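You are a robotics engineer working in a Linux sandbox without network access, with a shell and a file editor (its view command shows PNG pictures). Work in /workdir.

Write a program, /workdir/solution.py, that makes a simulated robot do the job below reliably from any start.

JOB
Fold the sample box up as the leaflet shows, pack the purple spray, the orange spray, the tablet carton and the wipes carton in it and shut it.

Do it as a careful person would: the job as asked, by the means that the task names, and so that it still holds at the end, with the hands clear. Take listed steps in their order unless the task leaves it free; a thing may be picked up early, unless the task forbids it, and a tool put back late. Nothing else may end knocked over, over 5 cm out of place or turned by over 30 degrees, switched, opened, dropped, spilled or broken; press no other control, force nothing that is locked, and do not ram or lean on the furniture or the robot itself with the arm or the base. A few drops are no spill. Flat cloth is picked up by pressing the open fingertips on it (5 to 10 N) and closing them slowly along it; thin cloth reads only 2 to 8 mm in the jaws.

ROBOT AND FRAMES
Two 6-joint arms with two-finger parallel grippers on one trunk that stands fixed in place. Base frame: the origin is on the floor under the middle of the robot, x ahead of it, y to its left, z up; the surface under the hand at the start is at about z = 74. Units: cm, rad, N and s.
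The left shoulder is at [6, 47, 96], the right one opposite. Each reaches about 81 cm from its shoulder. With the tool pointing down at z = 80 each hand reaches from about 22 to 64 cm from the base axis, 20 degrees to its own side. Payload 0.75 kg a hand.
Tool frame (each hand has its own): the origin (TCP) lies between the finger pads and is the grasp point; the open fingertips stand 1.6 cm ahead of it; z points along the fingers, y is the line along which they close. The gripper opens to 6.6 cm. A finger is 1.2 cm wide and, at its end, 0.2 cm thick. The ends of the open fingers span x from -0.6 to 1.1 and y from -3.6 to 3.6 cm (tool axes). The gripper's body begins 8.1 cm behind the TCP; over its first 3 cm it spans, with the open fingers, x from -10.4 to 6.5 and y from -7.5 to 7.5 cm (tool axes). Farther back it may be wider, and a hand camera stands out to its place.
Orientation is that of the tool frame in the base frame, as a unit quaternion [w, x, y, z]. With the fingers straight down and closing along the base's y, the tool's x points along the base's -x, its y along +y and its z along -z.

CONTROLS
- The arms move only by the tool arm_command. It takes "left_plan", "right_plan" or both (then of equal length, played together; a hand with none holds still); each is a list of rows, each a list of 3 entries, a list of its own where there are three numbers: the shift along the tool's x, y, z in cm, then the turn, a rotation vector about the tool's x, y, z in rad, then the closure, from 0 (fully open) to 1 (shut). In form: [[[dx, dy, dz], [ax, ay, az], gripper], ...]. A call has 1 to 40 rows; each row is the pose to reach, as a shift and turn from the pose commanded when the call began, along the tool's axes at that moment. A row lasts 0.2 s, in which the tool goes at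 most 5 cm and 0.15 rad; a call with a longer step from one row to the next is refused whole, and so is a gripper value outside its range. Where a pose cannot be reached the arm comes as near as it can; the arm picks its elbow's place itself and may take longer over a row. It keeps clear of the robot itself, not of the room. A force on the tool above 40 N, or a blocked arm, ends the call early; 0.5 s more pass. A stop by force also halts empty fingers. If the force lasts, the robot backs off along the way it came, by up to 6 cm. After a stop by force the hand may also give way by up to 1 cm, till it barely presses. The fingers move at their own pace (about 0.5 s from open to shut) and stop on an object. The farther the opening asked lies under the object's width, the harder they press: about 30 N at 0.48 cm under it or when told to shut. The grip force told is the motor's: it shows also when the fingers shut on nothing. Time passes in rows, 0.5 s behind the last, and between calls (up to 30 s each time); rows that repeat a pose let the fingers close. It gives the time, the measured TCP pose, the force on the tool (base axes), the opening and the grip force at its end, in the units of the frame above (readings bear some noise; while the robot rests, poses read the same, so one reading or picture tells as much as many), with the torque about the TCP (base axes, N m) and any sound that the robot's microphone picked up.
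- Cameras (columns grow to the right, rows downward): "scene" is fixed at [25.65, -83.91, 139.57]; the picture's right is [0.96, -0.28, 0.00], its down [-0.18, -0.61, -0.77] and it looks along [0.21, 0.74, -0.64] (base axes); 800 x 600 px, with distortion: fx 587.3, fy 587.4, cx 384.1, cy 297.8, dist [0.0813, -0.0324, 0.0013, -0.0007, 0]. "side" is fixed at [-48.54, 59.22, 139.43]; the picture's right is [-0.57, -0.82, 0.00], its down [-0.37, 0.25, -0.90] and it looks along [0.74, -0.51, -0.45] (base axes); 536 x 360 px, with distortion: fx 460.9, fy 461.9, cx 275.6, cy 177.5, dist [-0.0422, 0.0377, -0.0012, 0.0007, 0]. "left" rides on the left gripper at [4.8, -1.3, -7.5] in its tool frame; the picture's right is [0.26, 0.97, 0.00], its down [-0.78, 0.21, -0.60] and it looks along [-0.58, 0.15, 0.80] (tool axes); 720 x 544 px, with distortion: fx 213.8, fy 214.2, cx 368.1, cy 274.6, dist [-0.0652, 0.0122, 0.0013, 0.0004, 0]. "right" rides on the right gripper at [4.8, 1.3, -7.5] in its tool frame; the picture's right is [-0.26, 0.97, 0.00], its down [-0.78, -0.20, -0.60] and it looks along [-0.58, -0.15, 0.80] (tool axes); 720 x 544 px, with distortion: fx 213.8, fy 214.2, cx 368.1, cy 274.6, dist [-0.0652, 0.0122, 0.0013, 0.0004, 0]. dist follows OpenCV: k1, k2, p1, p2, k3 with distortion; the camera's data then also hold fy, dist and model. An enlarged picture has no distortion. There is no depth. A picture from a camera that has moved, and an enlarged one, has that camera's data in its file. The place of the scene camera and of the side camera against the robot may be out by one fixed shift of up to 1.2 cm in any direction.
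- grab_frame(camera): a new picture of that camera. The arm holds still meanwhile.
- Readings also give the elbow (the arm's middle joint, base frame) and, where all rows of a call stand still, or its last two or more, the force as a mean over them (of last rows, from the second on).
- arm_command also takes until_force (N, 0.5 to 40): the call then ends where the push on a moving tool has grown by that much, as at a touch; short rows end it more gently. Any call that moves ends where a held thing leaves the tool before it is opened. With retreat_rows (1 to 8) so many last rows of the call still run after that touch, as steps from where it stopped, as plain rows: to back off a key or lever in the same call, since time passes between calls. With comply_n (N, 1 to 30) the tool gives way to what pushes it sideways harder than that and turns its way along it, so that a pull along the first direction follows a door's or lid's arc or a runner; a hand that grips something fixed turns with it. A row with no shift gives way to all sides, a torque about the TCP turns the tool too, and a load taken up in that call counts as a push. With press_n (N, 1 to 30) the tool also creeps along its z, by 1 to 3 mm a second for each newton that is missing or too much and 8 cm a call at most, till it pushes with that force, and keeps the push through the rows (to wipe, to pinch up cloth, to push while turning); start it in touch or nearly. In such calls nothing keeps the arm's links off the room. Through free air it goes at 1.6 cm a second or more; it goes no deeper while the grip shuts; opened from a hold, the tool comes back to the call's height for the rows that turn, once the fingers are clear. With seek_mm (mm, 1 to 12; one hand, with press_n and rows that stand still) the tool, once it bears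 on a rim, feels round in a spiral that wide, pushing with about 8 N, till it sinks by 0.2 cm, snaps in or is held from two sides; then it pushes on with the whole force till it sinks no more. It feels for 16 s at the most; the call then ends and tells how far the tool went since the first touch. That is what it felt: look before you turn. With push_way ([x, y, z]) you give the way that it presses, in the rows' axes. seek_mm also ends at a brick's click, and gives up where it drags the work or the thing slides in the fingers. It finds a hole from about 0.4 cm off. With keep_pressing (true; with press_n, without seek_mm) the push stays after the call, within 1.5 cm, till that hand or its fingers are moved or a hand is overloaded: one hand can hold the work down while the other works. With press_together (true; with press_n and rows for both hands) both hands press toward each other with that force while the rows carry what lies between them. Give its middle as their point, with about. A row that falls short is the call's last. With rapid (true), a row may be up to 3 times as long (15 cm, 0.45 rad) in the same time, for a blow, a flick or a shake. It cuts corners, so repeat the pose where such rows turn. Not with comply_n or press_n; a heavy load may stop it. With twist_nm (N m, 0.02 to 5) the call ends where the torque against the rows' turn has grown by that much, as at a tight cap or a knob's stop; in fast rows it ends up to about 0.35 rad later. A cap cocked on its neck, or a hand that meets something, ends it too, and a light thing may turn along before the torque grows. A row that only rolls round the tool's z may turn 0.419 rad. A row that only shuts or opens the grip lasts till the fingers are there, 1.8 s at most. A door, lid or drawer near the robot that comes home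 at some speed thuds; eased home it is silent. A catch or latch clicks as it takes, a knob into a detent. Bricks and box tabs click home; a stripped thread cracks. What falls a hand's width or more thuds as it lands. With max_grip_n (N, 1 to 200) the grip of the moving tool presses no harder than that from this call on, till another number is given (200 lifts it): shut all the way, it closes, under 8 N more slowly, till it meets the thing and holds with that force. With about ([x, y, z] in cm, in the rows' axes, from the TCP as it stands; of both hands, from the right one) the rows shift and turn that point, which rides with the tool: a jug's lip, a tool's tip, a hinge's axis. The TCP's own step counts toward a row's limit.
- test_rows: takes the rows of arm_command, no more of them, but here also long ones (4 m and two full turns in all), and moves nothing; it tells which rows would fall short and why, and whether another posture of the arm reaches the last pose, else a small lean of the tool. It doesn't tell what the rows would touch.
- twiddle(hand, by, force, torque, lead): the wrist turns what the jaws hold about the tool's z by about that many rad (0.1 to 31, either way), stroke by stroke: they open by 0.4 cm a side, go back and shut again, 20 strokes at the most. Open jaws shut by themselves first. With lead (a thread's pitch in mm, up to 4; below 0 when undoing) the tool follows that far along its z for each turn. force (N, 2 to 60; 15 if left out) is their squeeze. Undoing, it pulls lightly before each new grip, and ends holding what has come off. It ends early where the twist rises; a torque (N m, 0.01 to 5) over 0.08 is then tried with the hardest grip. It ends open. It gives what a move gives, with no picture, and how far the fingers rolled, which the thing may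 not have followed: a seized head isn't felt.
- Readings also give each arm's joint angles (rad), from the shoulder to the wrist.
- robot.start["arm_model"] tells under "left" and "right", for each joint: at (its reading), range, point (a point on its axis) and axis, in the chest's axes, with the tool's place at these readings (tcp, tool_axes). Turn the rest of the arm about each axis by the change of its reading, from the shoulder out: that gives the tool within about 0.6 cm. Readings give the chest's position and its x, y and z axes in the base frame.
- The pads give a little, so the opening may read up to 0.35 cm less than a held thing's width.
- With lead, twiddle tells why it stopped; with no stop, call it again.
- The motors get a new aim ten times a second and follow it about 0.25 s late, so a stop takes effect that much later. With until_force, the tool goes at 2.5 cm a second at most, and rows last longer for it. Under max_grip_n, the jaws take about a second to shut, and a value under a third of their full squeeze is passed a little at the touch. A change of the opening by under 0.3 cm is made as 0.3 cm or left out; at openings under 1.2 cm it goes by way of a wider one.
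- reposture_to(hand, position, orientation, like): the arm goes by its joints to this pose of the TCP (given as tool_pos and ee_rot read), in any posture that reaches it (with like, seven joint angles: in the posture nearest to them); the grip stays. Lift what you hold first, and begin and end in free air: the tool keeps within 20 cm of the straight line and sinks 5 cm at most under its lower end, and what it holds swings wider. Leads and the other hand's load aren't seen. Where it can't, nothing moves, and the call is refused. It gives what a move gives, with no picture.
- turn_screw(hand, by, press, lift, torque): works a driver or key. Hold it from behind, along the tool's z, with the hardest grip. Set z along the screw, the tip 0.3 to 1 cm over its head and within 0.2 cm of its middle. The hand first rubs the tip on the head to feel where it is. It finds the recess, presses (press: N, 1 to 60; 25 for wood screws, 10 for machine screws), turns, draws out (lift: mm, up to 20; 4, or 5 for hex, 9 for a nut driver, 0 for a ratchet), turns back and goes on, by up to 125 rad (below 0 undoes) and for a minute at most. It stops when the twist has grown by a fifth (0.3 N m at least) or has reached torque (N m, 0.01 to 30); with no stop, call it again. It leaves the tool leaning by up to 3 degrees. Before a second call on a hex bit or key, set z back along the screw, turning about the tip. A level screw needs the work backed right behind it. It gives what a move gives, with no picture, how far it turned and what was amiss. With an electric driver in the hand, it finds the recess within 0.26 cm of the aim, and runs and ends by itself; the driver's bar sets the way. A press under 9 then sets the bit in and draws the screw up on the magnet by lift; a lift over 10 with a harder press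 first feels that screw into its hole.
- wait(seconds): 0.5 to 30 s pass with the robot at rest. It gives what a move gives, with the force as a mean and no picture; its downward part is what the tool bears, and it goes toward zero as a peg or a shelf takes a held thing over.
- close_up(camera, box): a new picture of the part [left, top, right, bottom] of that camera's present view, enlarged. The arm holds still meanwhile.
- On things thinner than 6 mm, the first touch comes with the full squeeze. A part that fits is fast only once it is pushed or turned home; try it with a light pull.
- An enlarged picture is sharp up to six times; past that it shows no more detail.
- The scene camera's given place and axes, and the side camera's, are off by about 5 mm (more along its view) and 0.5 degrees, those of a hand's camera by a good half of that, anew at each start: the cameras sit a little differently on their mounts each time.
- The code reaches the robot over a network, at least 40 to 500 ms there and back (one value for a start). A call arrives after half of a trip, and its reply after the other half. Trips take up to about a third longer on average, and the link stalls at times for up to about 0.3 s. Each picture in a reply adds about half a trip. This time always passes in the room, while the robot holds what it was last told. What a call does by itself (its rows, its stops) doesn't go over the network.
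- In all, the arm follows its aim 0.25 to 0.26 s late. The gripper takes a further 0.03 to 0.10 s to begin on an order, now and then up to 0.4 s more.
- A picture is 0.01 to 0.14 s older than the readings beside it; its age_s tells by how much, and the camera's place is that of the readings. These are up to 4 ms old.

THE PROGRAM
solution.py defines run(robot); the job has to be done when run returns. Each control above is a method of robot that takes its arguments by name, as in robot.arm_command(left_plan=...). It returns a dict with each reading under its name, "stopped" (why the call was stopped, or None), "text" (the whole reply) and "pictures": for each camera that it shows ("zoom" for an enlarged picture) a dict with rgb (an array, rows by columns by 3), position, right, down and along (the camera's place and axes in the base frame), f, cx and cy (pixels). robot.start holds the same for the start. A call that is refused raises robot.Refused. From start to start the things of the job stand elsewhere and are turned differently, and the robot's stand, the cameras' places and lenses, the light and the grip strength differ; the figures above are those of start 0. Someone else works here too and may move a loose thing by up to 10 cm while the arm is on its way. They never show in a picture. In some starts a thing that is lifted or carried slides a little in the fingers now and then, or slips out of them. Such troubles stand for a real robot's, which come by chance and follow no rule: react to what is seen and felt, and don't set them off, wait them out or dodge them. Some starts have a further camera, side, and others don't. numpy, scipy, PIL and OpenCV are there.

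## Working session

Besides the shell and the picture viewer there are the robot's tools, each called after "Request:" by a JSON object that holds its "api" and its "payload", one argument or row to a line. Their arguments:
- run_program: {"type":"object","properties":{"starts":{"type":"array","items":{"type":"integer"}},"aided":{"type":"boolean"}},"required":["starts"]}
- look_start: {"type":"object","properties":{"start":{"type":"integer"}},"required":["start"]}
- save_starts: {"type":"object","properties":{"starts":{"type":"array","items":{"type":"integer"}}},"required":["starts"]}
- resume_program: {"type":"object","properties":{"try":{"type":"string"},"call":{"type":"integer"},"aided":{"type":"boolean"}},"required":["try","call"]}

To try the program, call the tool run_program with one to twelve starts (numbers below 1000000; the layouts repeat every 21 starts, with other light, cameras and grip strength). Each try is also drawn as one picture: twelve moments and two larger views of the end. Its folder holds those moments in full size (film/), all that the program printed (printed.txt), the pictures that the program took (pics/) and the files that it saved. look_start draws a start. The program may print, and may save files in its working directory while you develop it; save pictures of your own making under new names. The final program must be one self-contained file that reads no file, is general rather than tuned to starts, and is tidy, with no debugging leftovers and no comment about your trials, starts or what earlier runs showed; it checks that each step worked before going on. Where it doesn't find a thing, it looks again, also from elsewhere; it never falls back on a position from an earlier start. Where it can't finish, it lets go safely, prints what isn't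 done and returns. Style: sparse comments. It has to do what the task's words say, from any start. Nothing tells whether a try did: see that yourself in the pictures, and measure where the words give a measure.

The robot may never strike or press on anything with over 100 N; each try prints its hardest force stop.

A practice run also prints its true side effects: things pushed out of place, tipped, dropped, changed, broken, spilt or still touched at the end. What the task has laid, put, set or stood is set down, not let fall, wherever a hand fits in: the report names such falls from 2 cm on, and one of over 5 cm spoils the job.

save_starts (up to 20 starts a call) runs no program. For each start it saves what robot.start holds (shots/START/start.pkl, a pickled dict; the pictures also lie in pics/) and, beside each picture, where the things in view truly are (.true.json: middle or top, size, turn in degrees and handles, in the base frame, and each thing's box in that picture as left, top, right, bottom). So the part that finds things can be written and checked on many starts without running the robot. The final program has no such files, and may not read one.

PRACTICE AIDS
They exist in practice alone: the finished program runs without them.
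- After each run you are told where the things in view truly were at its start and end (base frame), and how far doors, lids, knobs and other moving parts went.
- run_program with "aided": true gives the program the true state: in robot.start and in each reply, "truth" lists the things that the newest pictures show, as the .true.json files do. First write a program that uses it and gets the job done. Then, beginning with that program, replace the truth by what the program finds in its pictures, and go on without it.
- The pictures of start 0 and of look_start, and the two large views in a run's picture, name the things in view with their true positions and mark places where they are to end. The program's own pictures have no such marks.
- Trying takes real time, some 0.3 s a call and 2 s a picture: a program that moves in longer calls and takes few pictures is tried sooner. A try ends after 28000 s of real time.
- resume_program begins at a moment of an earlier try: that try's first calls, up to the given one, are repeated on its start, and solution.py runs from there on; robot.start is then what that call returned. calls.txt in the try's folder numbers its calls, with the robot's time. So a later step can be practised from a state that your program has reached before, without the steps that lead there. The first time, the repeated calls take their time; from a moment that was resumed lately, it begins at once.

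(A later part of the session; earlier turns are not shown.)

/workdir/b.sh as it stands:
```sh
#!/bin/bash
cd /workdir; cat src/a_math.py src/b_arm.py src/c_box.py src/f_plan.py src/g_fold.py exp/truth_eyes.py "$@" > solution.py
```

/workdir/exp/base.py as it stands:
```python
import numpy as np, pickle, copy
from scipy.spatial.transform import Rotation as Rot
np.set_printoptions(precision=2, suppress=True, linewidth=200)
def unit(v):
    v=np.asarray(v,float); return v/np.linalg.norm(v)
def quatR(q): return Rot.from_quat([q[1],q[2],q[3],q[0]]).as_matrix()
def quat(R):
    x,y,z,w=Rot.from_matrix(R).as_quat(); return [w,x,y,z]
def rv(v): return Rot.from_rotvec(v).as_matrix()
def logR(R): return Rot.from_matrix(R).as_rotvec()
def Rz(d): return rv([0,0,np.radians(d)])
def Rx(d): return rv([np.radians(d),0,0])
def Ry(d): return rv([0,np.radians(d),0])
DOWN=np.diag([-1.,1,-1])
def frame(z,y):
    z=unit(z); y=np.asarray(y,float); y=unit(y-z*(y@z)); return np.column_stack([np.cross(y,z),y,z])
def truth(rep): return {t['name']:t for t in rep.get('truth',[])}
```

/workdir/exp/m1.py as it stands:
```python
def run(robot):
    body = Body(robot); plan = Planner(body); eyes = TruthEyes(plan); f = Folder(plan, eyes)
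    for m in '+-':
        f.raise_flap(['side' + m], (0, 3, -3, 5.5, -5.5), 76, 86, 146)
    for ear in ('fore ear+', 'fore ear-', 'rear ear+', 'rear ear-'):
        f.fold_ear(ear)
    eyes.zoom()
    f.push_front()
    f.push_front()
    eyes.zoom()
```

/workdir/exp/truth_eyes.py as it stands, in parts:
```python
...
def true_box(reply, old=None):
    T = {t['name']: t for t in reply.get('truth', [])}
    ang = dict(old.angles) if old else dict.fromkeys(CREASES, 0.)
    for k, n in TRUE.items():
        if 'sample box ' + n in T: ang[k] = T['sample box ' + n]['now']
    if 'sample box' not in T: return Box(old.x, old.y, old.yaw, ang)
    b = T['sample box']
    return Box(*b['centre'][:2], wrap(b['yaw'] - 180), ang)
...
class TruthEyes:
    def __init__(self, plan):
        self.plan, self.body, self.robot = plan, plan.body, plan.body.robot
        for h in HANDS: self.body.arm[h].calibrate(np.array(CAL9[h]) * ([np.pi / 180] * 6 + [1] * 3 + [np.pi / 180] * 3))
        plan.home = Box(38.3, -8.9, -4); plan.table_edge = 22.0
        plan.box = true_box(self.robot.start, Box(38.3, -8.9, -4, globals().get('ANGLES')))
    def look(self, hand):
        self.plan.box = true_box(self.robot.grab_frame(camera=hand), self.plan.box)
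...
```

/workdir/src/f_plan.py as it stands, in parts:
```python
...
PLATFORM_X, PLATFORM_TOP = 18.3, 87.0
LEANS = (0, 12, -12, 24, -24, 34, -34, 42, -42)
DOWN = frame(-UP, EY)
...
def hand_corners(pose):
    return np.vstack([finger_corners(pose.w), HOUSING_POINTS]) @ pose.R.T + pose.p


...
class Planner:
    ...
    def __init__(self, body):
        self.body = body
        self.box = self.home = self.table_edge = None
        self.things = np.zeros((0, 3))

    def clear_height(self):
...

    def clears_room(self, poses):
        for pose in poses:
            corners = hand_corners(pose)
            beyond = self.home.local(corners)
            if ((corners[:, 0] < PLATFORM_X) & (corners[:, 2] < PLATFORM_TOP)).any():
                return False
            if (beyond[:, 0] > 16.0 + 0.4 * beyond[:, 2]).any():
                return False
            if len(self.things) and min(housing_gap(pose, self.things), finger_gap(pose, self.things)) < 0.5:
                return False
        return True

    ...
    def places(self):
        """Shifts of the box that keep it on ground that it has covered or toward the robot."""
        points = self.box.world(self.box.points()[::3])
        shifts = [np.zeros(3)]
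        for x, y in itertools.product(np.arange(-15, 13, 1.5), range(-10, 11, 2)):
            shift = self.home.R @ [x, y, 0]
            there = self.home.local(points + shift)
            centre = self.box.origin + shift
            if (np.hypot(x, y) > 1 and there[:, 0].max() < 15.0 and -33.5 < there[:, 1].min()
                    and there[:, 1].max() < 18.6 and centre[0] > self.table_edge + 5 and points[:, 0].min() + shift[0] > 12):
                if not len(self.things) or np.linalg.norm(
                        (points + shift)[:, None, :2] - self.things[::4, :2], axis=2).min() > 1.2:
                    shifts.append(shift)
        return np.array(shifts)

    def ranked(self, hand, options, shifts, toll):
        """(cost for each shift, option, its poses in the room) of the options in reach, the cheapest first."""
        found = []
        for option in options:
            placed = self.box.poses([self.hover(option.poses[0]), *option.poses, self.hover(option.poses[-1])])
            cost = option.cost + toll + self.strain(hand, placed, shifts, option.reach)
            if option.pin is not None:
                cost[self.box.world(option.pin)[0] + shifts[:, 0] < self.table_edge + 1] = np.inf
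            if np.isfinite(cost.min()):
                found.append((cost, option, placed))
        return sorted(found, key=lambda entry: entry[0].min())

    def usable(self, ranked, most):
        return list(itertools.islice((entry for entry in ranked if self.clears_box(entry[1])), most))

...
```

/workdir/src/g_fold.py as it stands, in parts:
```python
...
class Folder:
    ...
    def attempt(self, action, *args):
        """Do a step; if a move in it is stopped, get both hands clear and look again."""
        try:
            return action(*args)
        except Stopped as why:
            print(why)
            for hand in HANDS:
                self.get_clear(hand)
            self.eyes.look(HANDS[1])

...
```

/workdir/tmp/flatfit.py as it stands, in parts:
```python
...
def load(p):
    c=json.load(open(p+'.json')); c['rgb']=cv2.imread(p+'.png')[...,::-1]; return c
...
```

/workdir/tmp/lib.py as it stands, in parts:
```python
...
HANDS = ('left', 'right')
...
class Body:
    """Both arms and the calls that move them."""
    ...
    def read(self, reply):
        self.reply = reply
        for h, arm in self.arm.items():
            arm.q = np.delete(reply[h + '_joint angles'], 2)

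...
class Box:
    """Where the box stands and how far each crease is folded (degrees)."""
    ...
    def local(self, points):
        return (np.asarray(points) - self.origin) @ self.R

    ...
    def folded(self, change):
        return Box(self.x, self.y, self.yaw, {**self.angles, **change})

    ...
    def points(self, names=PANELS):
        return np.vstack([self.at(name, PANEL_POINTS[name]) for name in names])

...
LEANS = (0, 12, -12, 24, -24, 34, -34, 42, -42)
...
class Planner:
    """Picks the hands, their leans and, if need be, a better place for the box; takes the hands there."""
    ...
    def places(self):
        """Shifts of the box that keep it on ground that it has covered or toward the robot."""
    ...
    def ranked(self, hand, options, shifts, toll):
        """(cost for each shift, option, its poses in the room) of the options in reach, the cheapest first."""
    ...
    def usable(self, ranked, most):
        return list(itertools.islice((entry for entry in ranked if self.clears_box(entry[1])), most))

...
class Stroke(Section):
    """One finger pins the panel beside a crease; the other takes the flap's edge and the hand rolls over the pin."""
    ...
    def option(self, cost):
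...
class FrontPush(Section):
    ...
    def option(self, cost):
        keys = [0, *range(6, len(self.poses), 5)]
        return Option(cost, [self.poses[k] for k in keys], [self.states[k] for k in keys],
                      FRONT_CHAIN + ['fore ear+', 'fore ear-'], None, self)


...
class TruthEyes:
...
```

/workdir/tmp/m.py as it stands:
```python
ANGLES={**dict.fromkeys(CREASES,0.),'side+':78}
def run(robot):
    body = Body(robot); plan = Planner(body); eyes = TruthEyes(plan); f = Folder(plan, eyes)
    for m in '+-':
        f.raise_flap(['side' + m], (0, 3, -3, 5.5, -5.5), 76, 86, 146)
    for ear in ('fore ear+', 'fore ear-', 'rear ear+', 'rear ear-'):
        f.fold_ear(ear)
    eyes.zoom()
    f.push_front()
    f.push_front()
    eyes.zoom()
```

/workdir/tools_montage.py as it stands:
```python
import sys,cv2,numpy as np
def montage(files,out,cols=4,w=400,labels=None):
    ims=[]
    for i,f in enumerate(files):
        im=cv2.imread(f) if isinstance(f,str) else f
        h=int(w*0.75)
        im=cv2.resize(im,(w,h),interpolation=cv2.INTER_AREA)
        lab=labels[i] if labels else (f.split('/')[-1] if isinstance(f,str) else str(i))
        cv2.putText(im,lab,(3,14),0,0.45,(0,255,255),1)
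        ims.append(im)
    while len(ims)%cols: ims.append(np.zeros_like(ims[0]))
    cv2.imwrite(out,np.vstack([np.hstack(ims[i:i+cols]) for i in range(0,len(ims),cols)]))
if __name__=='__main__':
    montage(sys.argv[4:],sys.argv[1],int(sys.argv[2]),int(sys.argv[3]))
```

Request:
{"api": "resume_program", "payload": {
  "try": "031_start9",
  "call": 69,
  "aided": true
}}

```text
start 9: the program crashed; ended at 88 s after 0 calls; force stops 0; side effects: none; picture: runs/033_start9/film.png
truly, at the start (base frame, cm): sample box middle [38.3, -8.9, 74.1], turned 176.0 degrees; purple spray middle [27.6, 26.2, 76.1], turned -92.0 degrees; sample box inside top [38.3, -9.1, 74.3], turned 176.0 degrees; orange spray middle [27.4, 19.8, 76.1], turned -92.0 degrees; tablet carton middle [50.3, 14.1, 75.1], turned 4.0 degrees; wipes carton middle [51.7, 25.2, 75.0], turned 37.0 degrees; bottle rest middle [27.4, 23.0, 74.6], turned -92.0 degrees; sample box right side middle [26.3, -8.1, 74.1], turned to 0.0 degrees (shut 90.0, open 0.0); sample box right front ear middle [27.0, 2.6, 74.1], turned to -0.0 degrees (shut 90.0, open 0.0); sample box inner wall middle [39.4, 7.0, 74.1], turned to 0.0 degrees (shut 90.0, open 0.0); sample box right back ear middle [25.6, -18.6, 74.1], turned to 0.0 degrees (shut 90.0, open 0.0); sample box front wall middle [39.0, 1.6, 74.1], turned to -0.0 degrees (shut 90.0, open 0.0); sample box wall top middle [39.2, 4.4, 74.1], turned to -0.0 degrees (shut 90.0, open 0.0); sample box back wall middle [37.6, -19.5, 74.1], turned to -0.0 degrees (shut 90.0, open 0.0); sample box left side middle [50.3, -9.7, 74.1], turned to 0.0 degrees (shut 90.0, open 0.0); sample box right lid wing middle [25.9, -29.1, 74.1], turned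 to 0.0 degrees (shut 90.0, open 0.0)
truly, at the end (base frame, cm): sample box middle [28.3, -8.6, 74.2], turned -180.0 degrees; purple spray middle [27.6, 26.2, 76.1], turned -92.0 degrees; sample box inside top [28.3, -8.8, 74.3], turned -180.0 degrees; orange spray middle [27.4, 19.8, 76.1], turned -92.0 degrees; tablet carton middle [50.3, 14.1, 75.1], turned 4.0 degrees; wipes carton middle [51.7, 25.2, 75.0], turned 37.0 degrees; sample box left side middle [38.5, -8.5, 76.5], turned to 77.5 degrees (shut 90.0, open 0.0); sample box left back ear middle [38.9, -19.0, 76.4], turned to -6.5 degrees (shut 90.0, open 0.0); sample box back wall middle [28.4, -19.2, 74.2], turned to 0.0 degrees (shut 90.0, open 0.0); sample box left front ear middle [38.8, 2.2, 76.4], turned to -6.4 degrees (shut 90.0, open 0.0); sample box front wall middle [28.3, 2.0, 74.2], turned to 0.1 degrees (shut 90.0, open 0.0); sample box left lid wing middle [39.5, -29.5, 74.2], turned to 0.0 degrees (shut 90.0, open 0.0); sample box wall top middle [28.3, 4.7, 74.2], turned to -0.0 degrees (shut 90.0, open 0.0); sample box lid middle [28.5, -29.2, 74.1], turned to -0.0 degrees (shut 90.0, open 0.0); sample box inner wall middle [28.2, 7.4, 74.2], turned to -0.0 degrees (shut 90.0, open 0.0); sample box right side middle [16.3, -8.7, 74.2], turned to 0.0 degrees (shut 90.0, open 0.0)
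truly, parts that move: sample box right side turns from 90 (shut) to 0 (open) degrees: 0 at the start, 0 to 0 on the way, 0 at the end; sample box right front ear turns from 90 (shut) to 0 (open) degrees: -0 at the start, -0 to -0 on the way, 0 at the end; sample box inner wall turns from 90 (shut) to 0 (open) degrees: 0 at the start, 0 to 0 on the way, -0 at the end; sample box right back ear turns from 90 (shut) to 0 (open) degrees: 0 at the start, 0 to 0 on the way, 0 at the end; sample box front wall turns from 90 (shut) to 0 (open) degrees: -0 at the start, -0 to 0.1 on the way, 0.1 at the end; sample box wall top turns from 90 (shut) to 0 (open) degrees: -0 at the start, -0 to -0 on the way, -0 at the end; sample box back wall turns from 90 (shut) to 0 (open) degrees: -0 at the start, -0.1 to 0.1 on the way, 0 at the end; sample box left side turns from 90 (shut) to 0 (open) degrees: 0 at the start, 0 to 143.8 on the way, 77.5 at the end
Traceback (most recent call last):
  File "solution.py", line 971, in run
    f.raise_flap(['side' + m], (0, 3, -3, 5.5, -5.5), 76, 86, 146)
    ~~~~~~~~~~~~^^^^^^^^^^^^^^^^^^^^^^^^^^^^^^^^^^^^^^^^^^^^^^^^^^
  File "solution.py", line 871, in raise_flap
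    self.crease(chain, low, high, lambda goal: self.stroke(chain, spots, goal), most)
    ~~~~~~~~~~~^^^^^^^^^^^^^^^^^^^^^^^^^^^^^^^^^^^^^^^^^^^^^^^^^^^^^^^^^^^^^^^^^^^^^^
  File "solution.py", line 865, in crease
    if (self.attempt(bend, min(goal, most)) or 0) > min(goal, most) - 3:
        ~~~~~~~~~~~~^^^^^^^^^^^^^^^^^^^^^^^
  File "solution.py", line 763, in attempt
    return action(*args)
  File "solution.py", line 871, in <lambda>
    self.crease(chain, low, high, lambda goal: self.stroke(chain, spots, goal), most)
                                               ~~~~~~~~~~~^^^^^^^^^^^^^^^^^^^^
  File "solution.py", line 826, in stroke
    hand, option, *_ = self.prepare(options)
                       ~~~~~~~~~~~~^^^^^^^^^
  File "solution.py", line 743, in prepare
    choice = self.plan.choose(make_options(), hands, make_holds())
  File "solution.py", line 548, in choose
    raise Trouble('no hand can get there')
<run_path>.Trouble: no hand can get there
```

```bash
cd /workdir && python3 - <<'E'
s=open('src/f_plan.py').read()
s=s.replace("""            if ((corners[:, 0] < PLATFORM_X) & (corners[:, 2] < PLATFORM_TOP)).any():
                return False
""","")
s=s.replace("""            if np.isfinite(cost.min()):
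                found.append((cost, option, placed))
""","""            if np.isfinite(cost.min()):
                corners = np.vstack([hand_corners(pose) for pose in placed])
                cost[corners[corners[:, 2] < PLATFORM_TOP, 0].min(initial=99) + shifts[:, 0] < self.platform] = np.inf
            if np.isfinite(cost.min()):
                found.append((cost, option, placed))
""")
s=s.replace("""        self.things = np.zeros((0, 3))
""","""        self.things, self.platform = np.zeros((0, 3)), PLATFORM_X
""")
open('src/f_plan.py','w').write(s)
s=open('src/g_fold.py').read()
s=s.replace("""            print(why)
            for hand in HANDS:
""","""            print(why)
            self.plan.platform += 0.6 * ("robot's body" in str(why))
            for hand in HANDS:
""")
open('src/g_fold.py','w').write(s)
s=open('exp/truth_eyes.py').read()
s=s.replace("""        plan.box = true_box(self.robot.start, Box(38.3, -8.9, -4, globals().get('ANGLES')))
""","""        plan.box = Box(*globals().get('BOX', (38.3, -8.9, -4))).folded(globals().get('ANGLES', {}))
        if type(self.robot).__name__ != 'Mock': plan.box = true_box(self.robot.start, plan.box)
""")
open('exp/truth_eyes.py','w').write(s)
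E
(echo "BOX=(28.3,-8.6,0); ANGLES={'side+':78}"; cat exp/m1.py) > tmp/m.py && ./b.sh tmp/m.py && timeout 500 python3 mock.py 9 | cut -c1-150 | grep -v '^  '
```

```text
Traceback (most recent call last):
  File "/workdir/mock.py", line 36, in <module>
    runpy.run_path('/workdir/solution.py')['run'](m); print('mock ok',m.t,m.calls)
    ~~~~~~~~~~~~~~~~~~~~~~~~~~~~~~~~~~~~~~~~~~~~~^^^
  File "/workdir/solution.py", line 974, in run
    f.raise_flap(['side' + m], (0, 3, -3, 5.5, -5.5), 76, 86, 146)
    ~~~~~~~~~~~~^^^^^^^^^^^^^^^^^^^^^^^^^^^^^^^^^^^^^^^^^^^^^^^^^^
  File "/workdir/solution.py", line 873, in raise_flap
    self.crease(chain, low, high, lambda goal: self.stroke(chain, spots, goal), most)
    ~~~~~~~~~~~^^^^^^^^^^^^^^^^^^^^^^^^^^^^^^^^^^^^^^^^^^^^^^^^^^^^^^^^^^^^^^^^^^^^^^
  File "/workdir/solution.py", line 867, in crease
    if (self.attempt(bend, min(goal, most)) or 0) > min(goal, most) - 3:
        ~~~~~~~~~~~~^^^^^^^^^^^^^^^^^^^^^^^
  File "/workdir/solution.py", line 764, in attempt
    return action(*args)
  File "/workdir/solution.py", line 873, in <lambda>
    self.crease(chain, low, high, lambda goal: self.stroke(chain, spots, goal), most)
                                               ~~~~~~~~~~~^^^^^^^^^^^^^^^^^^^^
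  File "/workdir/solution.py", line 828, in stroke
    hand, option, *_ = self.prepare(options)
                       ~~~~~~~~~~~~^^^^^^^^^
  File "/workdir/solution.py", line 744, in prepare
    choice = self.plan.choose(make_options(), hands, make_holds())
  File "/workdir/solution.py", line 549, in choose
    raise Trouble('no hand can get there')
<run_path>.Trouble: no hand can get there
```

```bash
cd /workdir && cat > lib.sh <<'E'
#!/bin/bash
cd /workdir; cat src/[a-z]_*.py exp/truth_eyes.py > tmp/lib.py
E
chmod +x lib.sh; ./lib.sh; cat > tmp/t1.py <<'E'
exec(open('/workdir/tmp/lib.py').read())
import pickle
class R: 
    start=pickle.load(open('/workdir/shots/9/start.pkl','rb'))
body=Body(R); plan=Planner(body); eyes=TruthEyes(plan)
plan.box=Box(28.3,-8.6,0).folded({'side+':77})
sh=plan.places(); print(sh[:,0].max(), sh[sh[:,0]>7])
strokes = [(rank, Stroke(plan.box, ['side-'], along, lean, side, 146)) for rank, along in enumerate((0,3,-3,5.5,-5.5)) for lean in LEANS for side in (1, -1)]
ops=[s.option(0.1 * rank + (s.lean / 30) ** 2) for rank, s in strokes]
for pl in (16.5,17.5,18.3):
  plan.platform=pl
  for h in HANDS:
    r=plan.ranked(h,ops,sh,0); u=plan.usable(r,99); print(pl,h,len(r),len(u),[(o.args.along,o.args.lean,o.args.side,round(c.min(),1),sh[c.argmin()][:2]) for c,o,p in u[:3]])
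E
python3 tmp/t1.py
```

```text
8.978076452338417 [[ 7.48 -0.52  0.  ]
 [ 8.98 -0.63  0.  ]]
16.5 left 0 0 []
16.5 right 26 22 [(-5.5, 0, -1, np.float64(0.7), array([ 8.98, -0.63])), (-5.5, 0, 1, np.float64(0.8), array([ 8.98, -0.63])), (0, -12, -1, np.float64(1.0), array([ 8.98, -0.63]))]
17.5 left 0 0 []
17.5 right 26 22 [(-5.5, 0, -1, np.float64(0.7), array([ 8.98, -0.63])), (-5.5, 0, 1, np.float64(0.8), array([ 8.98, -0.63])), (0, -12, -1, np.float64(1.0), array([ 8.98, -0.63]))]
18.3 left 0 0 []
18.3 right 0 0 []
```

```bash
cd /workdir && python3 tools_montage.py tmp/v.png 4 1800 shots/{0,3,5,7,9,11,14,16}/pics/000_scene.png
```

```text
(no output)
```

View /workdir/tmp/v.png

```text
read_image /workdir/tmp/v.png failed: ret.returncode=1, ret.stderr=b'convert: the picture is 7200x2700 pixels; each side may be at most 4096\n'
```

```bash
cd /workdir && python3 tools_montage.py tmp/v.png 3 600 shots/{0,3,5,7,9,11,14,16,18}/pics/000_scene.png
```

```text
(no output)
```

View /workdir/tmp/v.png

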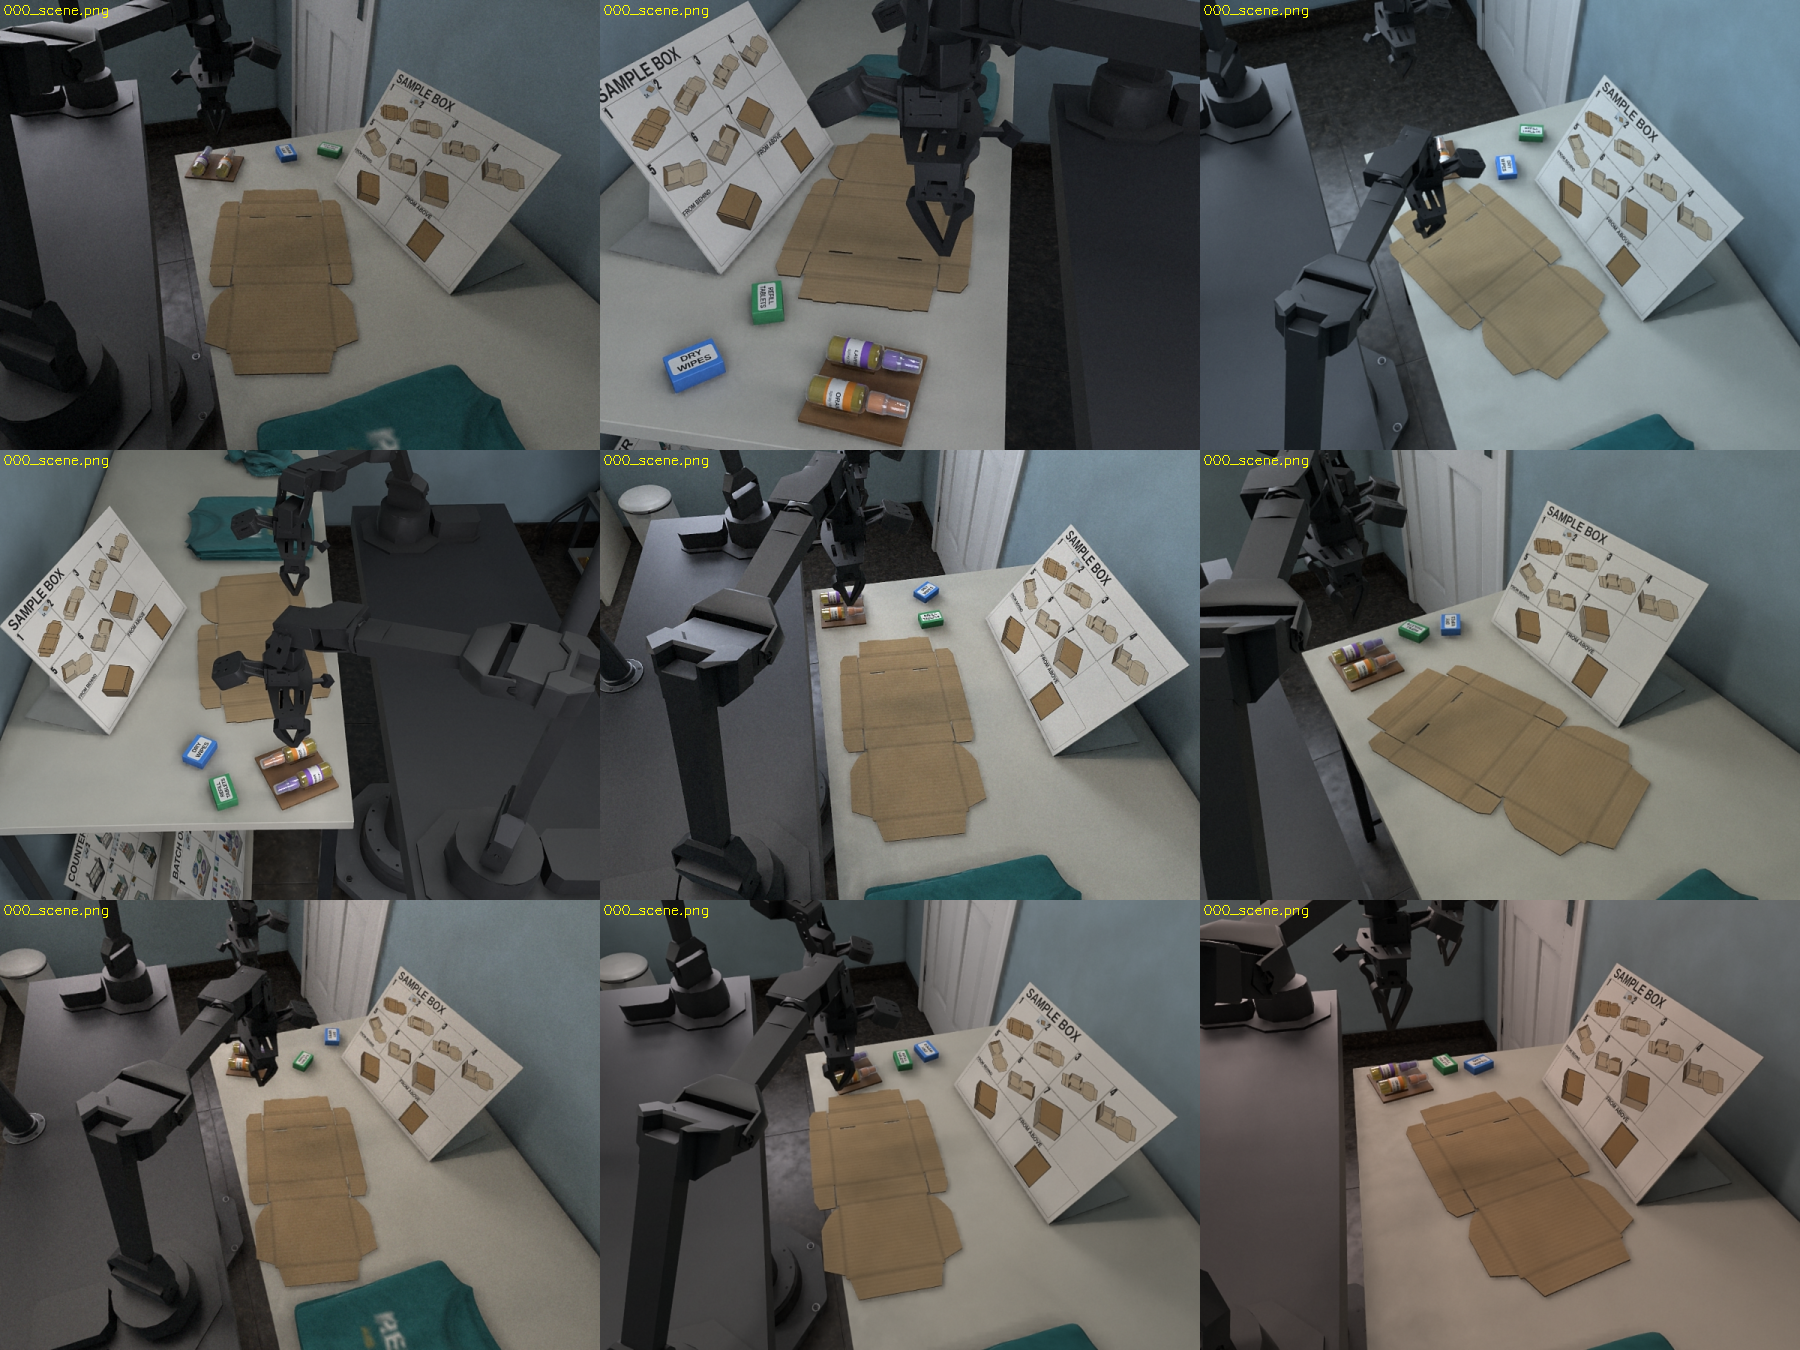

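```bash
cd /workdir && cat tmp/tops.py | head -40; cat tmp/lay.py | head -20; python3 - <<'E'
import json
t=json.load(open('/workdir/shots/9/pics/000_scene.true.json')); print([x['name'] for x in t['things']]); print(t['things'][0])
E
```

```text
import sys,json,numpy as np,cv2
exec(open('exp/base.py').read())
ims=[]
for n in range(20):
    T={t['name']:t for t in json.load(open(f'shots/{n}/pics/000_scene.true.json'))['things']}
    b=T['sample box']; C=np.array([*b['centre'][:2],74]); B=Rz(b['yaw']-180)
    c=json.load(open(f'shots/{n}/pics/000_scene.json')); im=cv2.imread(f'shots/{n}/pics/000_scene.png'); s=3.6
    U,V=np.meshgrid(np.arange(-40,45,1/s),np.arange(50,-55,-1/s)); P=np.stack([U,V,0*U],-1)@B.T+C
    v=P-c['position']; x=(v@c['right'])/(v@c['along']); y=(v@c['down'])/(v@c['along']); r2=x*x+y*y; k=1+c['dist'][0]*r2+c['dist'][1]*r2*r2
    o=cv2.remap(im,(c['cx']+c['f']*x*k).astype('f4'),(c['cy']+c['f']*y*k).astype('f4'),1); o=(255*np.clip(o/np.percentile(o,97),0,1)**.7).astype('u1')
    px=lambda X,Y:(int((X+40)*s),int((50-Y)*s))
    cv2.rectangle(o,px(-14.4,18.5),px(14.4,-32.25),(0,0,255),1); cv2.rectangle(o,px(-19.4,23.5),px(19.4,-37.25),(255,0,0),1); cv2.putText(o,str(n),(5,20),0,.7,(0,255,255),2)
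    ims.append(o)
ims+=[0*o]
cv2.imwrite('tmp/m.png',np.vstack([np.hstack(ims[i:i+7]) for i in(0,7,14)]))
import json,numpy as np
exec(open('exp/base.py').read())
for n in range(20):
    T={}
    for c in ['scene','left','right','side']:
        try:
            for t in json.load(open(f'shots/{n}/pics/000_{c}.true.json'))['things']: T[t['name']]=t
        except FileNotFoundError: pass
    b=T['sample box']; C=np.array(b['centre'][:2]); yaw=(b['yaw'])%360-180; B=Rz(yaw)[:2,:2]
    loc=lambda p:B.T@(np.array(p[:2])-C)
    d=lambda p,s:np.linalg.norm(C+B@p-[6,47*s])
    f=lambda k:'(%.0f,%.0f)'%tuple(loc(T[k]['centre'])) if k in T else '-'
    print(n,C,round(yaw),'Rsh(%.0f,%.0f)'%tuple(loc([6,-47])),'Lsh(%.0f,%.0f)'%tuple(loc([6,47])),'farfront R%.0f L%.0f'%(d([8,7],-1),d([8,7],1)),'inner R%.0f L%.0f'%(d([0,15],-1),d([0,15],1)),'nearx %.0f %.0f %.0f'%((C+B@[-14.4,7])[0],(C+B@[-14.4,-7])[0],(C+B@[-13.1,-22])[0]),'rest',f('bottle rest'),'tab',f('tablet carton'),'wip',f('wipes carton'),[k for k in T if not k.startswith('sample') and k not in('bottle rest','tablet carton','wipes carton','purple spray','orange spray')],f('box leaflet'))
['sample box', 'purple spray', 'sample box inside', 'orange spray', 'tablet carton', 'wipes carton', 'bottle rest', 'sample box right side', 'sample box right front ear', 'sample box inner wall', 'sample box right back ear', 'sample box front wall', 'sample box wall top', 'sample box back wall', 'sample box left side', 'sample box right lid wing']
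{'name': 'sample box', 'centre': [38.3, -8.9, 74.1], 'size': [19.3, 16.3, 0.3], 'yaw': 176.0, 'tilt': 0, 'foot_top_z': [74.0, 74.3], 'box': [345, 288, 468, 373]}
```

```bash
cd /workdir && cat > tmp/tops2.py <<'E'
import sys,json,numpy as np,cv2
ims=[]
for n in range(20):
    c=json.load(open(f'shots/{n}/pics/000_scene.json')); im=cv2.imread(f'shots/{n}/pics/000_scene.png'); s=3.4
    U,V=np.meshgrid(np.arange(10,85,1/s),np.arange(45,-65,-1/s)); P=np.stack([U,V,0*U+74],-1)
    v=P-c['position']; x=(v@c['right'])/(v@c['along']); y=(v@c['down'])/(v@c['along']); r2=x*x+y*y; k=1+c['dist'][0]*r2+c['dist'][1]*r2*r2
    o=cv2.remap(im,(c['cx']+c['f']*x*k).astype('f4'),(c['cy']+c['f']*y*k).astype('f4'),1); o=(255*np.clip(o/np.percentile(o,97),0,1)**.9).astype('u1')
    px=lambda X,Y:(int((X-10)*s),int((45-Y)*s))
    for X in (18,55,65): cv2.line(o,px(X,45),px(X,-65),(0,0,255),1)
    for Y in (0,-45): cv2.line(o,px(10,Y),px(85,Y),(255,0,0),1)
    cv2.putText(o,str(n),(5,20),0,.7,(0,255,255),2)
    ims.append(o)
ims+=[0*o]
cv2.imwrite('tmp/m.png',np.vstack([np.hstack(ims[i:i+7]) for i in(0,7,14)]))
E
python3 tmp/tops2.py; python3 tmp/lay.py | cut -d' ' -f1-5 | tr '\n' ';'
```

```text
0 [ 43.4 -14.5] -15;1 [42.3 -7.9] -5 Rsh(-33,-42);2 [44.7 -5.1] 2 Rsh(-40,-41);3 [ 44.8 -18.3] 2;4 [45.1 -3.2] -9 Rsh(-32,-49);5 [46.2 -2.8] 22 Rsh(-54,-26);6 [47.9 -7.4] 15 Rsh(-51,-27);7 [42.3 -9.8] 7 Rsh(-41,-32);8 [44.4 -7.2] -19 Rsh(-23,-50);9 [38.3 -8.9] -4 Rsh(-30,-40);10 [43.9 -9.6] 25 Rsh(-50,-18);11 [ 46.  -11.4];12 [ 43.3 -13. ];13 [43.4 -9.1] -27 Rsh(-16,-51);14 [ 41.8 -18.6] -11;15 [35.9 -3.9] -28 Rsh(-6,-52);16 [41.3 -4.1] -4 Rsh(-32,-45);17 [39.9 -8.4] -26 Rsh(-14,-50);18 [45.5 -5.3] 11 Rsh(-47,-33);19 [35.3 -6.8] 31 Rsh(-46,-19);
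```

View /workdir/tmp/m.png

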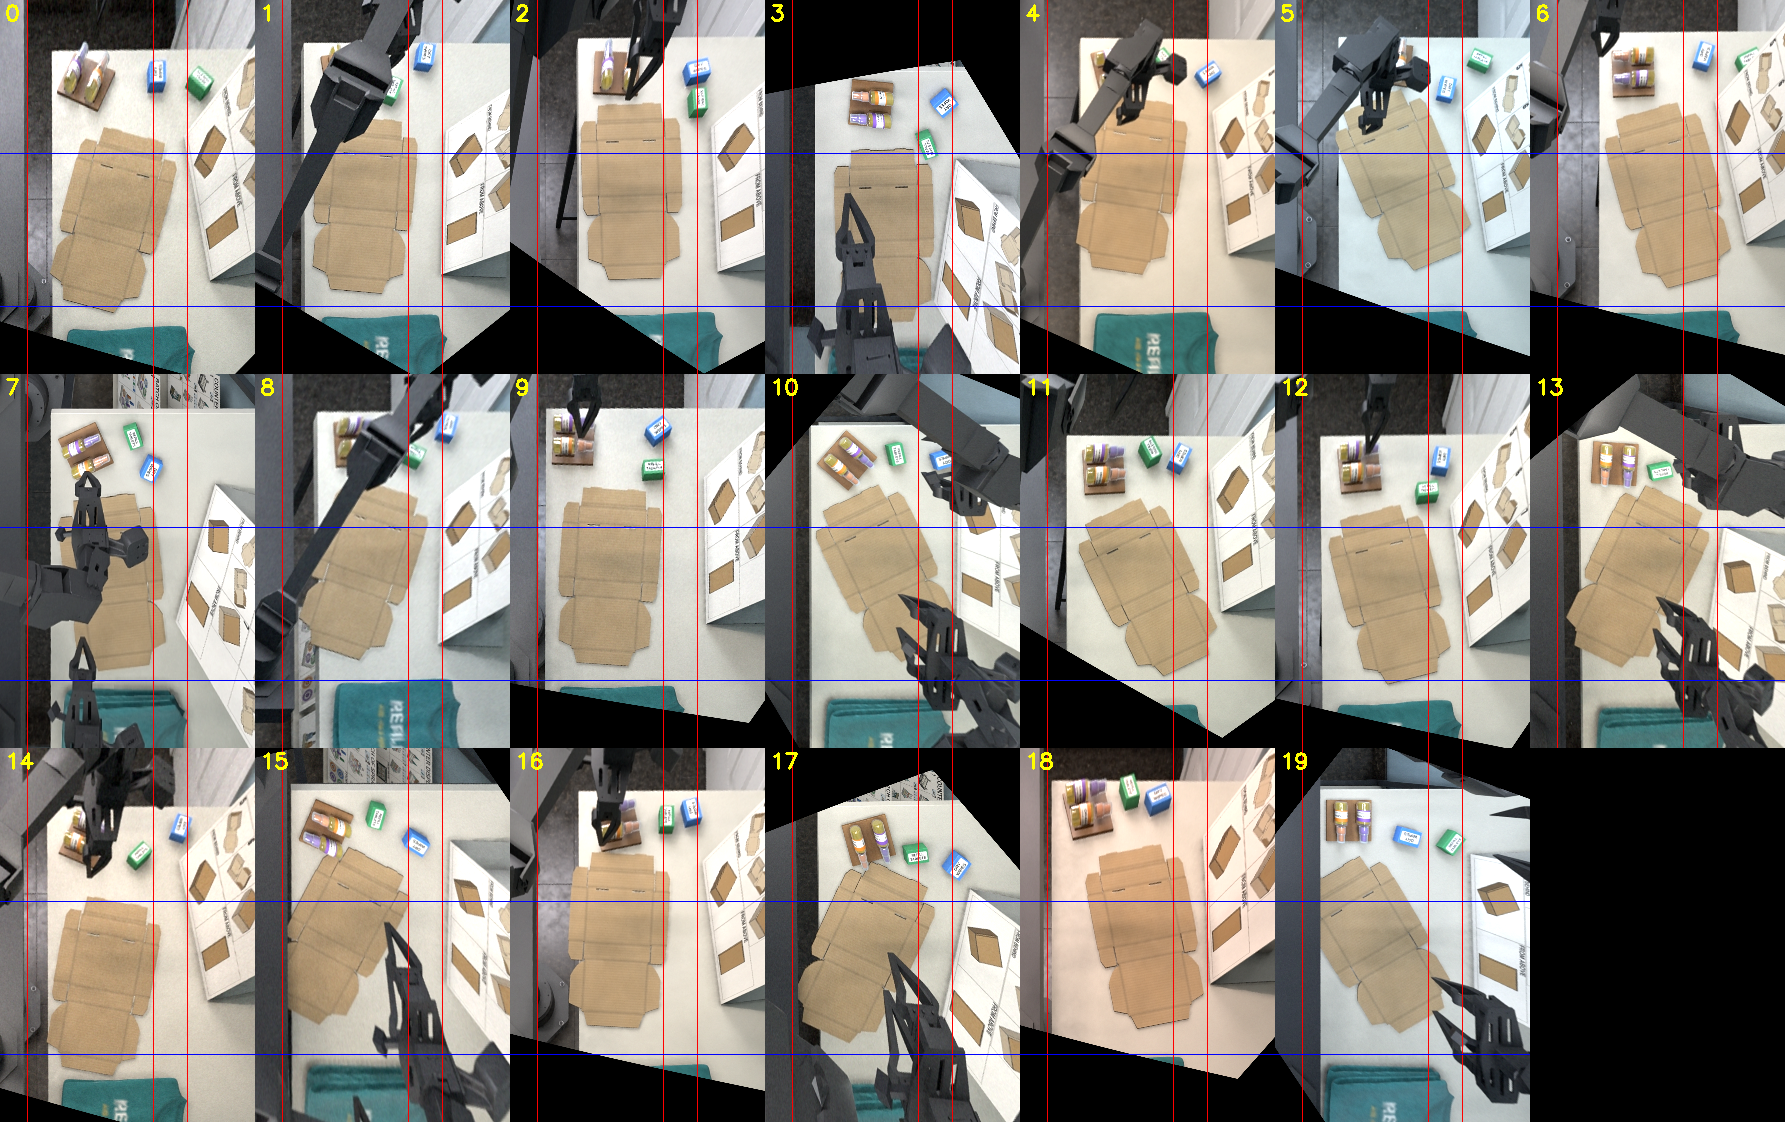

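```bash
cd /workdir && python3 - <<'E'
s=open('src/f_plan.py').read()
s=s.replace("""            beyond = self.home.local(corners)
            if (beyond[:, 0] > 16.0 + 0.4 * beyond[:, 2]).any():
                return False
""","""            if not self.in_room(corners):
                return False
""")
s=s.replace("""    def clears_room(self, poses):
""","""    def in_room(self, points):
        \"\"\"Whether the points stay over the near part of the table or over ground that the blank has covered.\"\"\"
        X, Y, height = self.home.local(points).T
        x, y = points[:, 0] - 0.4 * height, points[:, 1] + 2.0 * height
        return (((x < WORK_X) & (y > WORK_Y)) | ((X - 0.4 * height < 15.5) & (Y + 2.0 * height > -33.5) & (y > WORK_Y - 4))).all()

    def clears_room(self, poses):
""")
s=s.replace("""            there = self.home.local(points + shift)
            centre = self.box.origin + shift
            if (np.hypot(x, y) > 1 and there[:, 0].max() < 15.0 and -33.5 < there[:, 1].min()
                    and there[:, 1].max() < 18.6 and centre[0] > self.table_edge + 5 and points[:, 0].min() + shift[0] > 12):
""","""            if (np.hypot(x, y) > 1 and self.in_room(points + shift) and self.box.x + x > self.table_edge + 5
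                    and points[:, 0].min() + x > 12 and points[:, 1].max() + y < max(self.home.y + 20, 12)):
""")
s=s.replace("shift = self.home.R @ [x, y, 0]","shift = np.array([x, y, 0.0])")
s=s.replace("range(-10, 11, 2)","range(-12, 13, 2)")
s=s.replace("LEANS = (","WORK_X, WORK_Y = 58.0, -44.0\nLEANS = (")
open('src/f_plan.py','w').write(s)
E
./b.sh tmp/m.py && timeout 500 python3 mock.py 9 | cut -c1-150 | grep -v '^  '
```

```text
right lean 0 plan 62 0/4.441919004703449/0N 0/4.441919004703449/0N 0/4.441919004703449/0N 0/4.441919004703449/0N | (38.8,-10.6,0) side-=29
right lean 0 plan 128 29/1.6885800625300835(1.89)/0N | (38.8,-10.6,0) side-=70
right lean -12 plan 146 70/2.2485687726877157(2.45)/0N | (38.8,-10.6,0) side-=81
left ear plan 159 bent (0, 78) | (32.8,-6.6,0) side+=78 fore ear+=89
left ear plan 159 bent (0, 81) | (37.3,-8.6,0) side-=81 fore ear-=89
right ear plan 159 bent (0, 78) | (37.3,-8.6,0) side+=78 rear ear+=89
right ear plan 159 bent (0, 81) | (37.3,-8.6,0) side-=81 rear ear-=89
left front | (37.3,-8.6,0) front=8 rim=12 inner=12Traceback (most recent call last):
  File "/workdir/mock.py", line 36, in <module>
    runpy.run_path('/workdir/solution.py')['run'](m); print('mock ok',m.t,m.calls)
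    ~~~~~~~~~~~~~~~~~~~~~~~~~~~~~~~~~~~~~~~~~~~~~^^^
  File "/workdir/solution.py", line 983, in run
    f.push_front()
    ~~~~~~~~~~~~^^
  File "/workdir/solution.py", line 916, in push_front
    choice = self.prepare(options, HANDS, lambda: self.holds([(0, -3), (0, -5.5), (4, -3), (-4, -3)]))
  File "/workdir/solution.py", line 748, in prepare
    choice = self.plan.choose(make_options(), hands, make_holds())
  File "/workdir/solution.py", line 553, in choose
    raise Trouble('no hand can get there')
<run_path>.Trouble: no hand can get there
```

Request:
{"api": "resume_program", "payload": {
  "try": "031_start9",
  "call": 69,
  "aided": true
}}

```text
start 9: the program crashed; ended at 282 s after 196 calls; force stops 3, the hardest at 41 N; side effects: none; picture: runs/034_start9/film.png
truly, at the start (base frame, cm): sample box middle [38.3, -8.9, 74.1], turned 176.0 degrees; purple spray middle [27.6, 26.2, 76.1], turned -92.0 degrees; sample box inside top [38.3, -9.1, 74.3], turned 176.0 degrees; orange spray middle [27.4, 19.8, 76.1], turned -92.0 degrees; tablet carton middle [50.3, 14.1, 75.1], turned 4.0 degrees; wipes carton middle [51.7, 25.2, 75.0], turned 37.0 degrees; bottle rest middle [27.4, 23.0, 74.6], turned -92.0 degrees; sample box right side middle [26.3, -8.1, 74.1], turned to 0.0 degrees (shut 90.0, open 0.0); sample box right front ear middle [27.0, 2.6, 74.1], turned to -0.0 degrees (shut 90.0, open 0.0); sample box inner wall middle [39.4, 7.0, 74.1], turned to 0.0 degrees (shut 90.0, open 0.0); sample box right back ear middle [25.6, -18.6, 74.1], turned to 0.0 degrees (shut 90.0, open 0.0); sample box front wall middle [39.0, 1.6, 74.1], turned to -0.0 degrees (shut 90.0, open 0.0); sample box wall top middle [39.2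, 4.4, 74.1], turned to -0.0 degrees (shut 90.0, open 0.0); sample box back wall middle [37.6, -19.5, 74.1], turned to -0.0 degrees (shut 90.0, open 0.0); sample box left side middle [50.3, -9.7, 74.1], turned to 0.0 degrees (shut 90.0, open 0.0); sample box right lid wing middle [25.9, -29.1, 74.1], turned to 0.0 degrees (shut 90.0, open 0.0)
truly, at the end (base frame, cm): sample box middle [31.7, -7.2, 74.2], turned 179.0 degrees; purple spray middle [27.6, 26.2, 76.1], turned -92.0 degrees; sample box inside top [31.7, -7.4, 74.3], turned 179.0 degrees; orange spray middle [27.4, 19.8, 76.1], turned -92.0 degrees; tablet carton middle [50.3, 14.1, 75.1], turned 4.0 degrees; wipes carton middle [51.7, 25.2, 75.0], turned 37.0 degrees; sample box right side middle [21.5, -7.1, 76.5], turned to 78.4 degrees (shut 90.0, open 0.0); sample box left side middle [41.9, -7.3, 76.5], turned to 76.6 degrees (shut 90.0, open 0.0); sample box front wall middle [31.8, 3.3, 74.2], turned to 0.0 degrees (shut 90.0, open 0.0); sample box back wall middle [31.5, -17.8, 74.2], turned to 0.0 degrees (shut 90.0, open 0.0); sample box right back ear middle [21.4, -17.6, 76.5], turned to -0.8 degrees (shut 90.0, open 0.0); sample box right front ear middle [21.6, 3.6, 76.5], turned to -0.8 degrees (shut 90.0, open 0.0); sample box wall top middle [31.8, 6.1, 74.2], turned to -0.0 degrees (shut 90.0, open 0.0); sample box left back ear middle [42.0, -17.8, 76.4], turned to -6.4 degrees (shut 90.0, open 0.0); sample box left front ear middle [42.3, 3.4, 76.4], turned to -6.3 degrees (shut 90.0, open 0.0); sample box inner wall middle [31.8, 8.8, 74.2], turned to -0.0 degrees (shut 90.0, open 0.0)
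truly, parts that move: sample box right side turns from 90 (shut) to 0 (open) degrees: 0 at the start, 0 to 136.6 on the way, 78.4 at the end; sample box right front ear turns from 90 (shut) to 0 (open) degrees: -0 at the start, -4 to -0 on the way, -0.8 at the end; sample box inner wall turns from 90 (shut) to 0 (open) degrees: 0 at the start, 0 to 0 on the way, -0 at the end; sample box right back ear turns from 90 (shut) to 0 (open) degrees: 0 at the start, -4 to 0 on the way, -0.8 at the end; sample box front wall turns from 90 (shut) to 0 (open) degrees: -0 at the start, -0 to 0.2 on the way, 0 at the end; sample box wall top turns from 90 (shut) to 0 (open) degrees: -0 at the start, -0 to -0 on the way, -0 at the end; sample box back wall turns from 90 (shut) to 0 (open) degrees: -0 at the start, -0.1 to 0.1 on the way, 0 at the end; sample box left side turns from 90 (shut) to 0 (open) degrees: 0 at the start, 0 to 77.5 on the way, 76.6 at the end
ded pose is now the measured one
a move was stopped: stopped in row 3 (right hand): the force on the tool passed its limit at 41 N (the readings are from after the stop); the commanded pose is now the measured one
right lean -12 plan 146 137/1.48(1.60)/5N | (43.7,-9.3,-5) side-=79
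a move would fall short: right hand would fall short: row 31 (row 31: joint 6 at its end (1 is at the shoulder); short by 0.1 cm and 1.169 rad; another posture of the arm reaches the last pose)
a move would fall short: right hand would fall short: row 31 (row 31: joint 6 at its end (1 is at the shoulder); short by 0.1 cm and 1.169 rad; another posture of the arm reaches the last pose)
a move would fall short: right hand would fall short: row 31 (row 31: joint 6 at its end (1 is at the shoulder); short by 0.1 cm and 1.169 rad; another posture of the arm reaches the last pose)
a move would fall short: right hand would fall short: row 31 (row 31: joint 6 at its end (1 is at the shoulder); short by 0.1 cm and 1.169 rad; another posture of the arm reaches the last pose)
a move would fall short: right hand would fall short: row 31 (row 31: joint 6 at its end (1 is at the shoulder); short by 0.1 cm and 1.169 rad; another posture of the arm reaches the last pose)
a move would fall short: right hand would fall short: row 31 (row 31: joint 6 at its end (1 is at the shoulder); short by 0.1 cm and 1.169 rad; another posture of the arm reaches the last pose)
a move would fall short: right hand would fall short: row 31 (row 31: joint 6 at its end (1 is at the shoulder); short by 0.1 cm and 1.169 rad; another posture of the arm reaches the last pose)
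a move would fall short: right hand would fall short: row 31 (row 31: joint 6 at its end (1 is at the shoulder); short by 0.1 cm and 1.169 rad; another posture of the arm reaches the last pose)
Traceback (most recent call last):
  File "solution.py", line 980, in run
    f.fold_ear(ear)
    ~~~~~~~~~~^^^^^
  File "solution.py", line 910, in fold_ear
    self.crease([ear], 76, 102, lambda goal: self.sweep_ear(ear, goal))
    ~~~~~~~~~~~^^^^^^^^^^^^^^^^^^^^^^^^^^^^^^^^^^^^^^^^^^^^^^^^^^^^^^^^
  File "solution.py", line 874, in crease
    raise Trouble(f'the {chain[0]} does not stay up')
<run_path>.Trouble: the fore ear+ does not stay up
```

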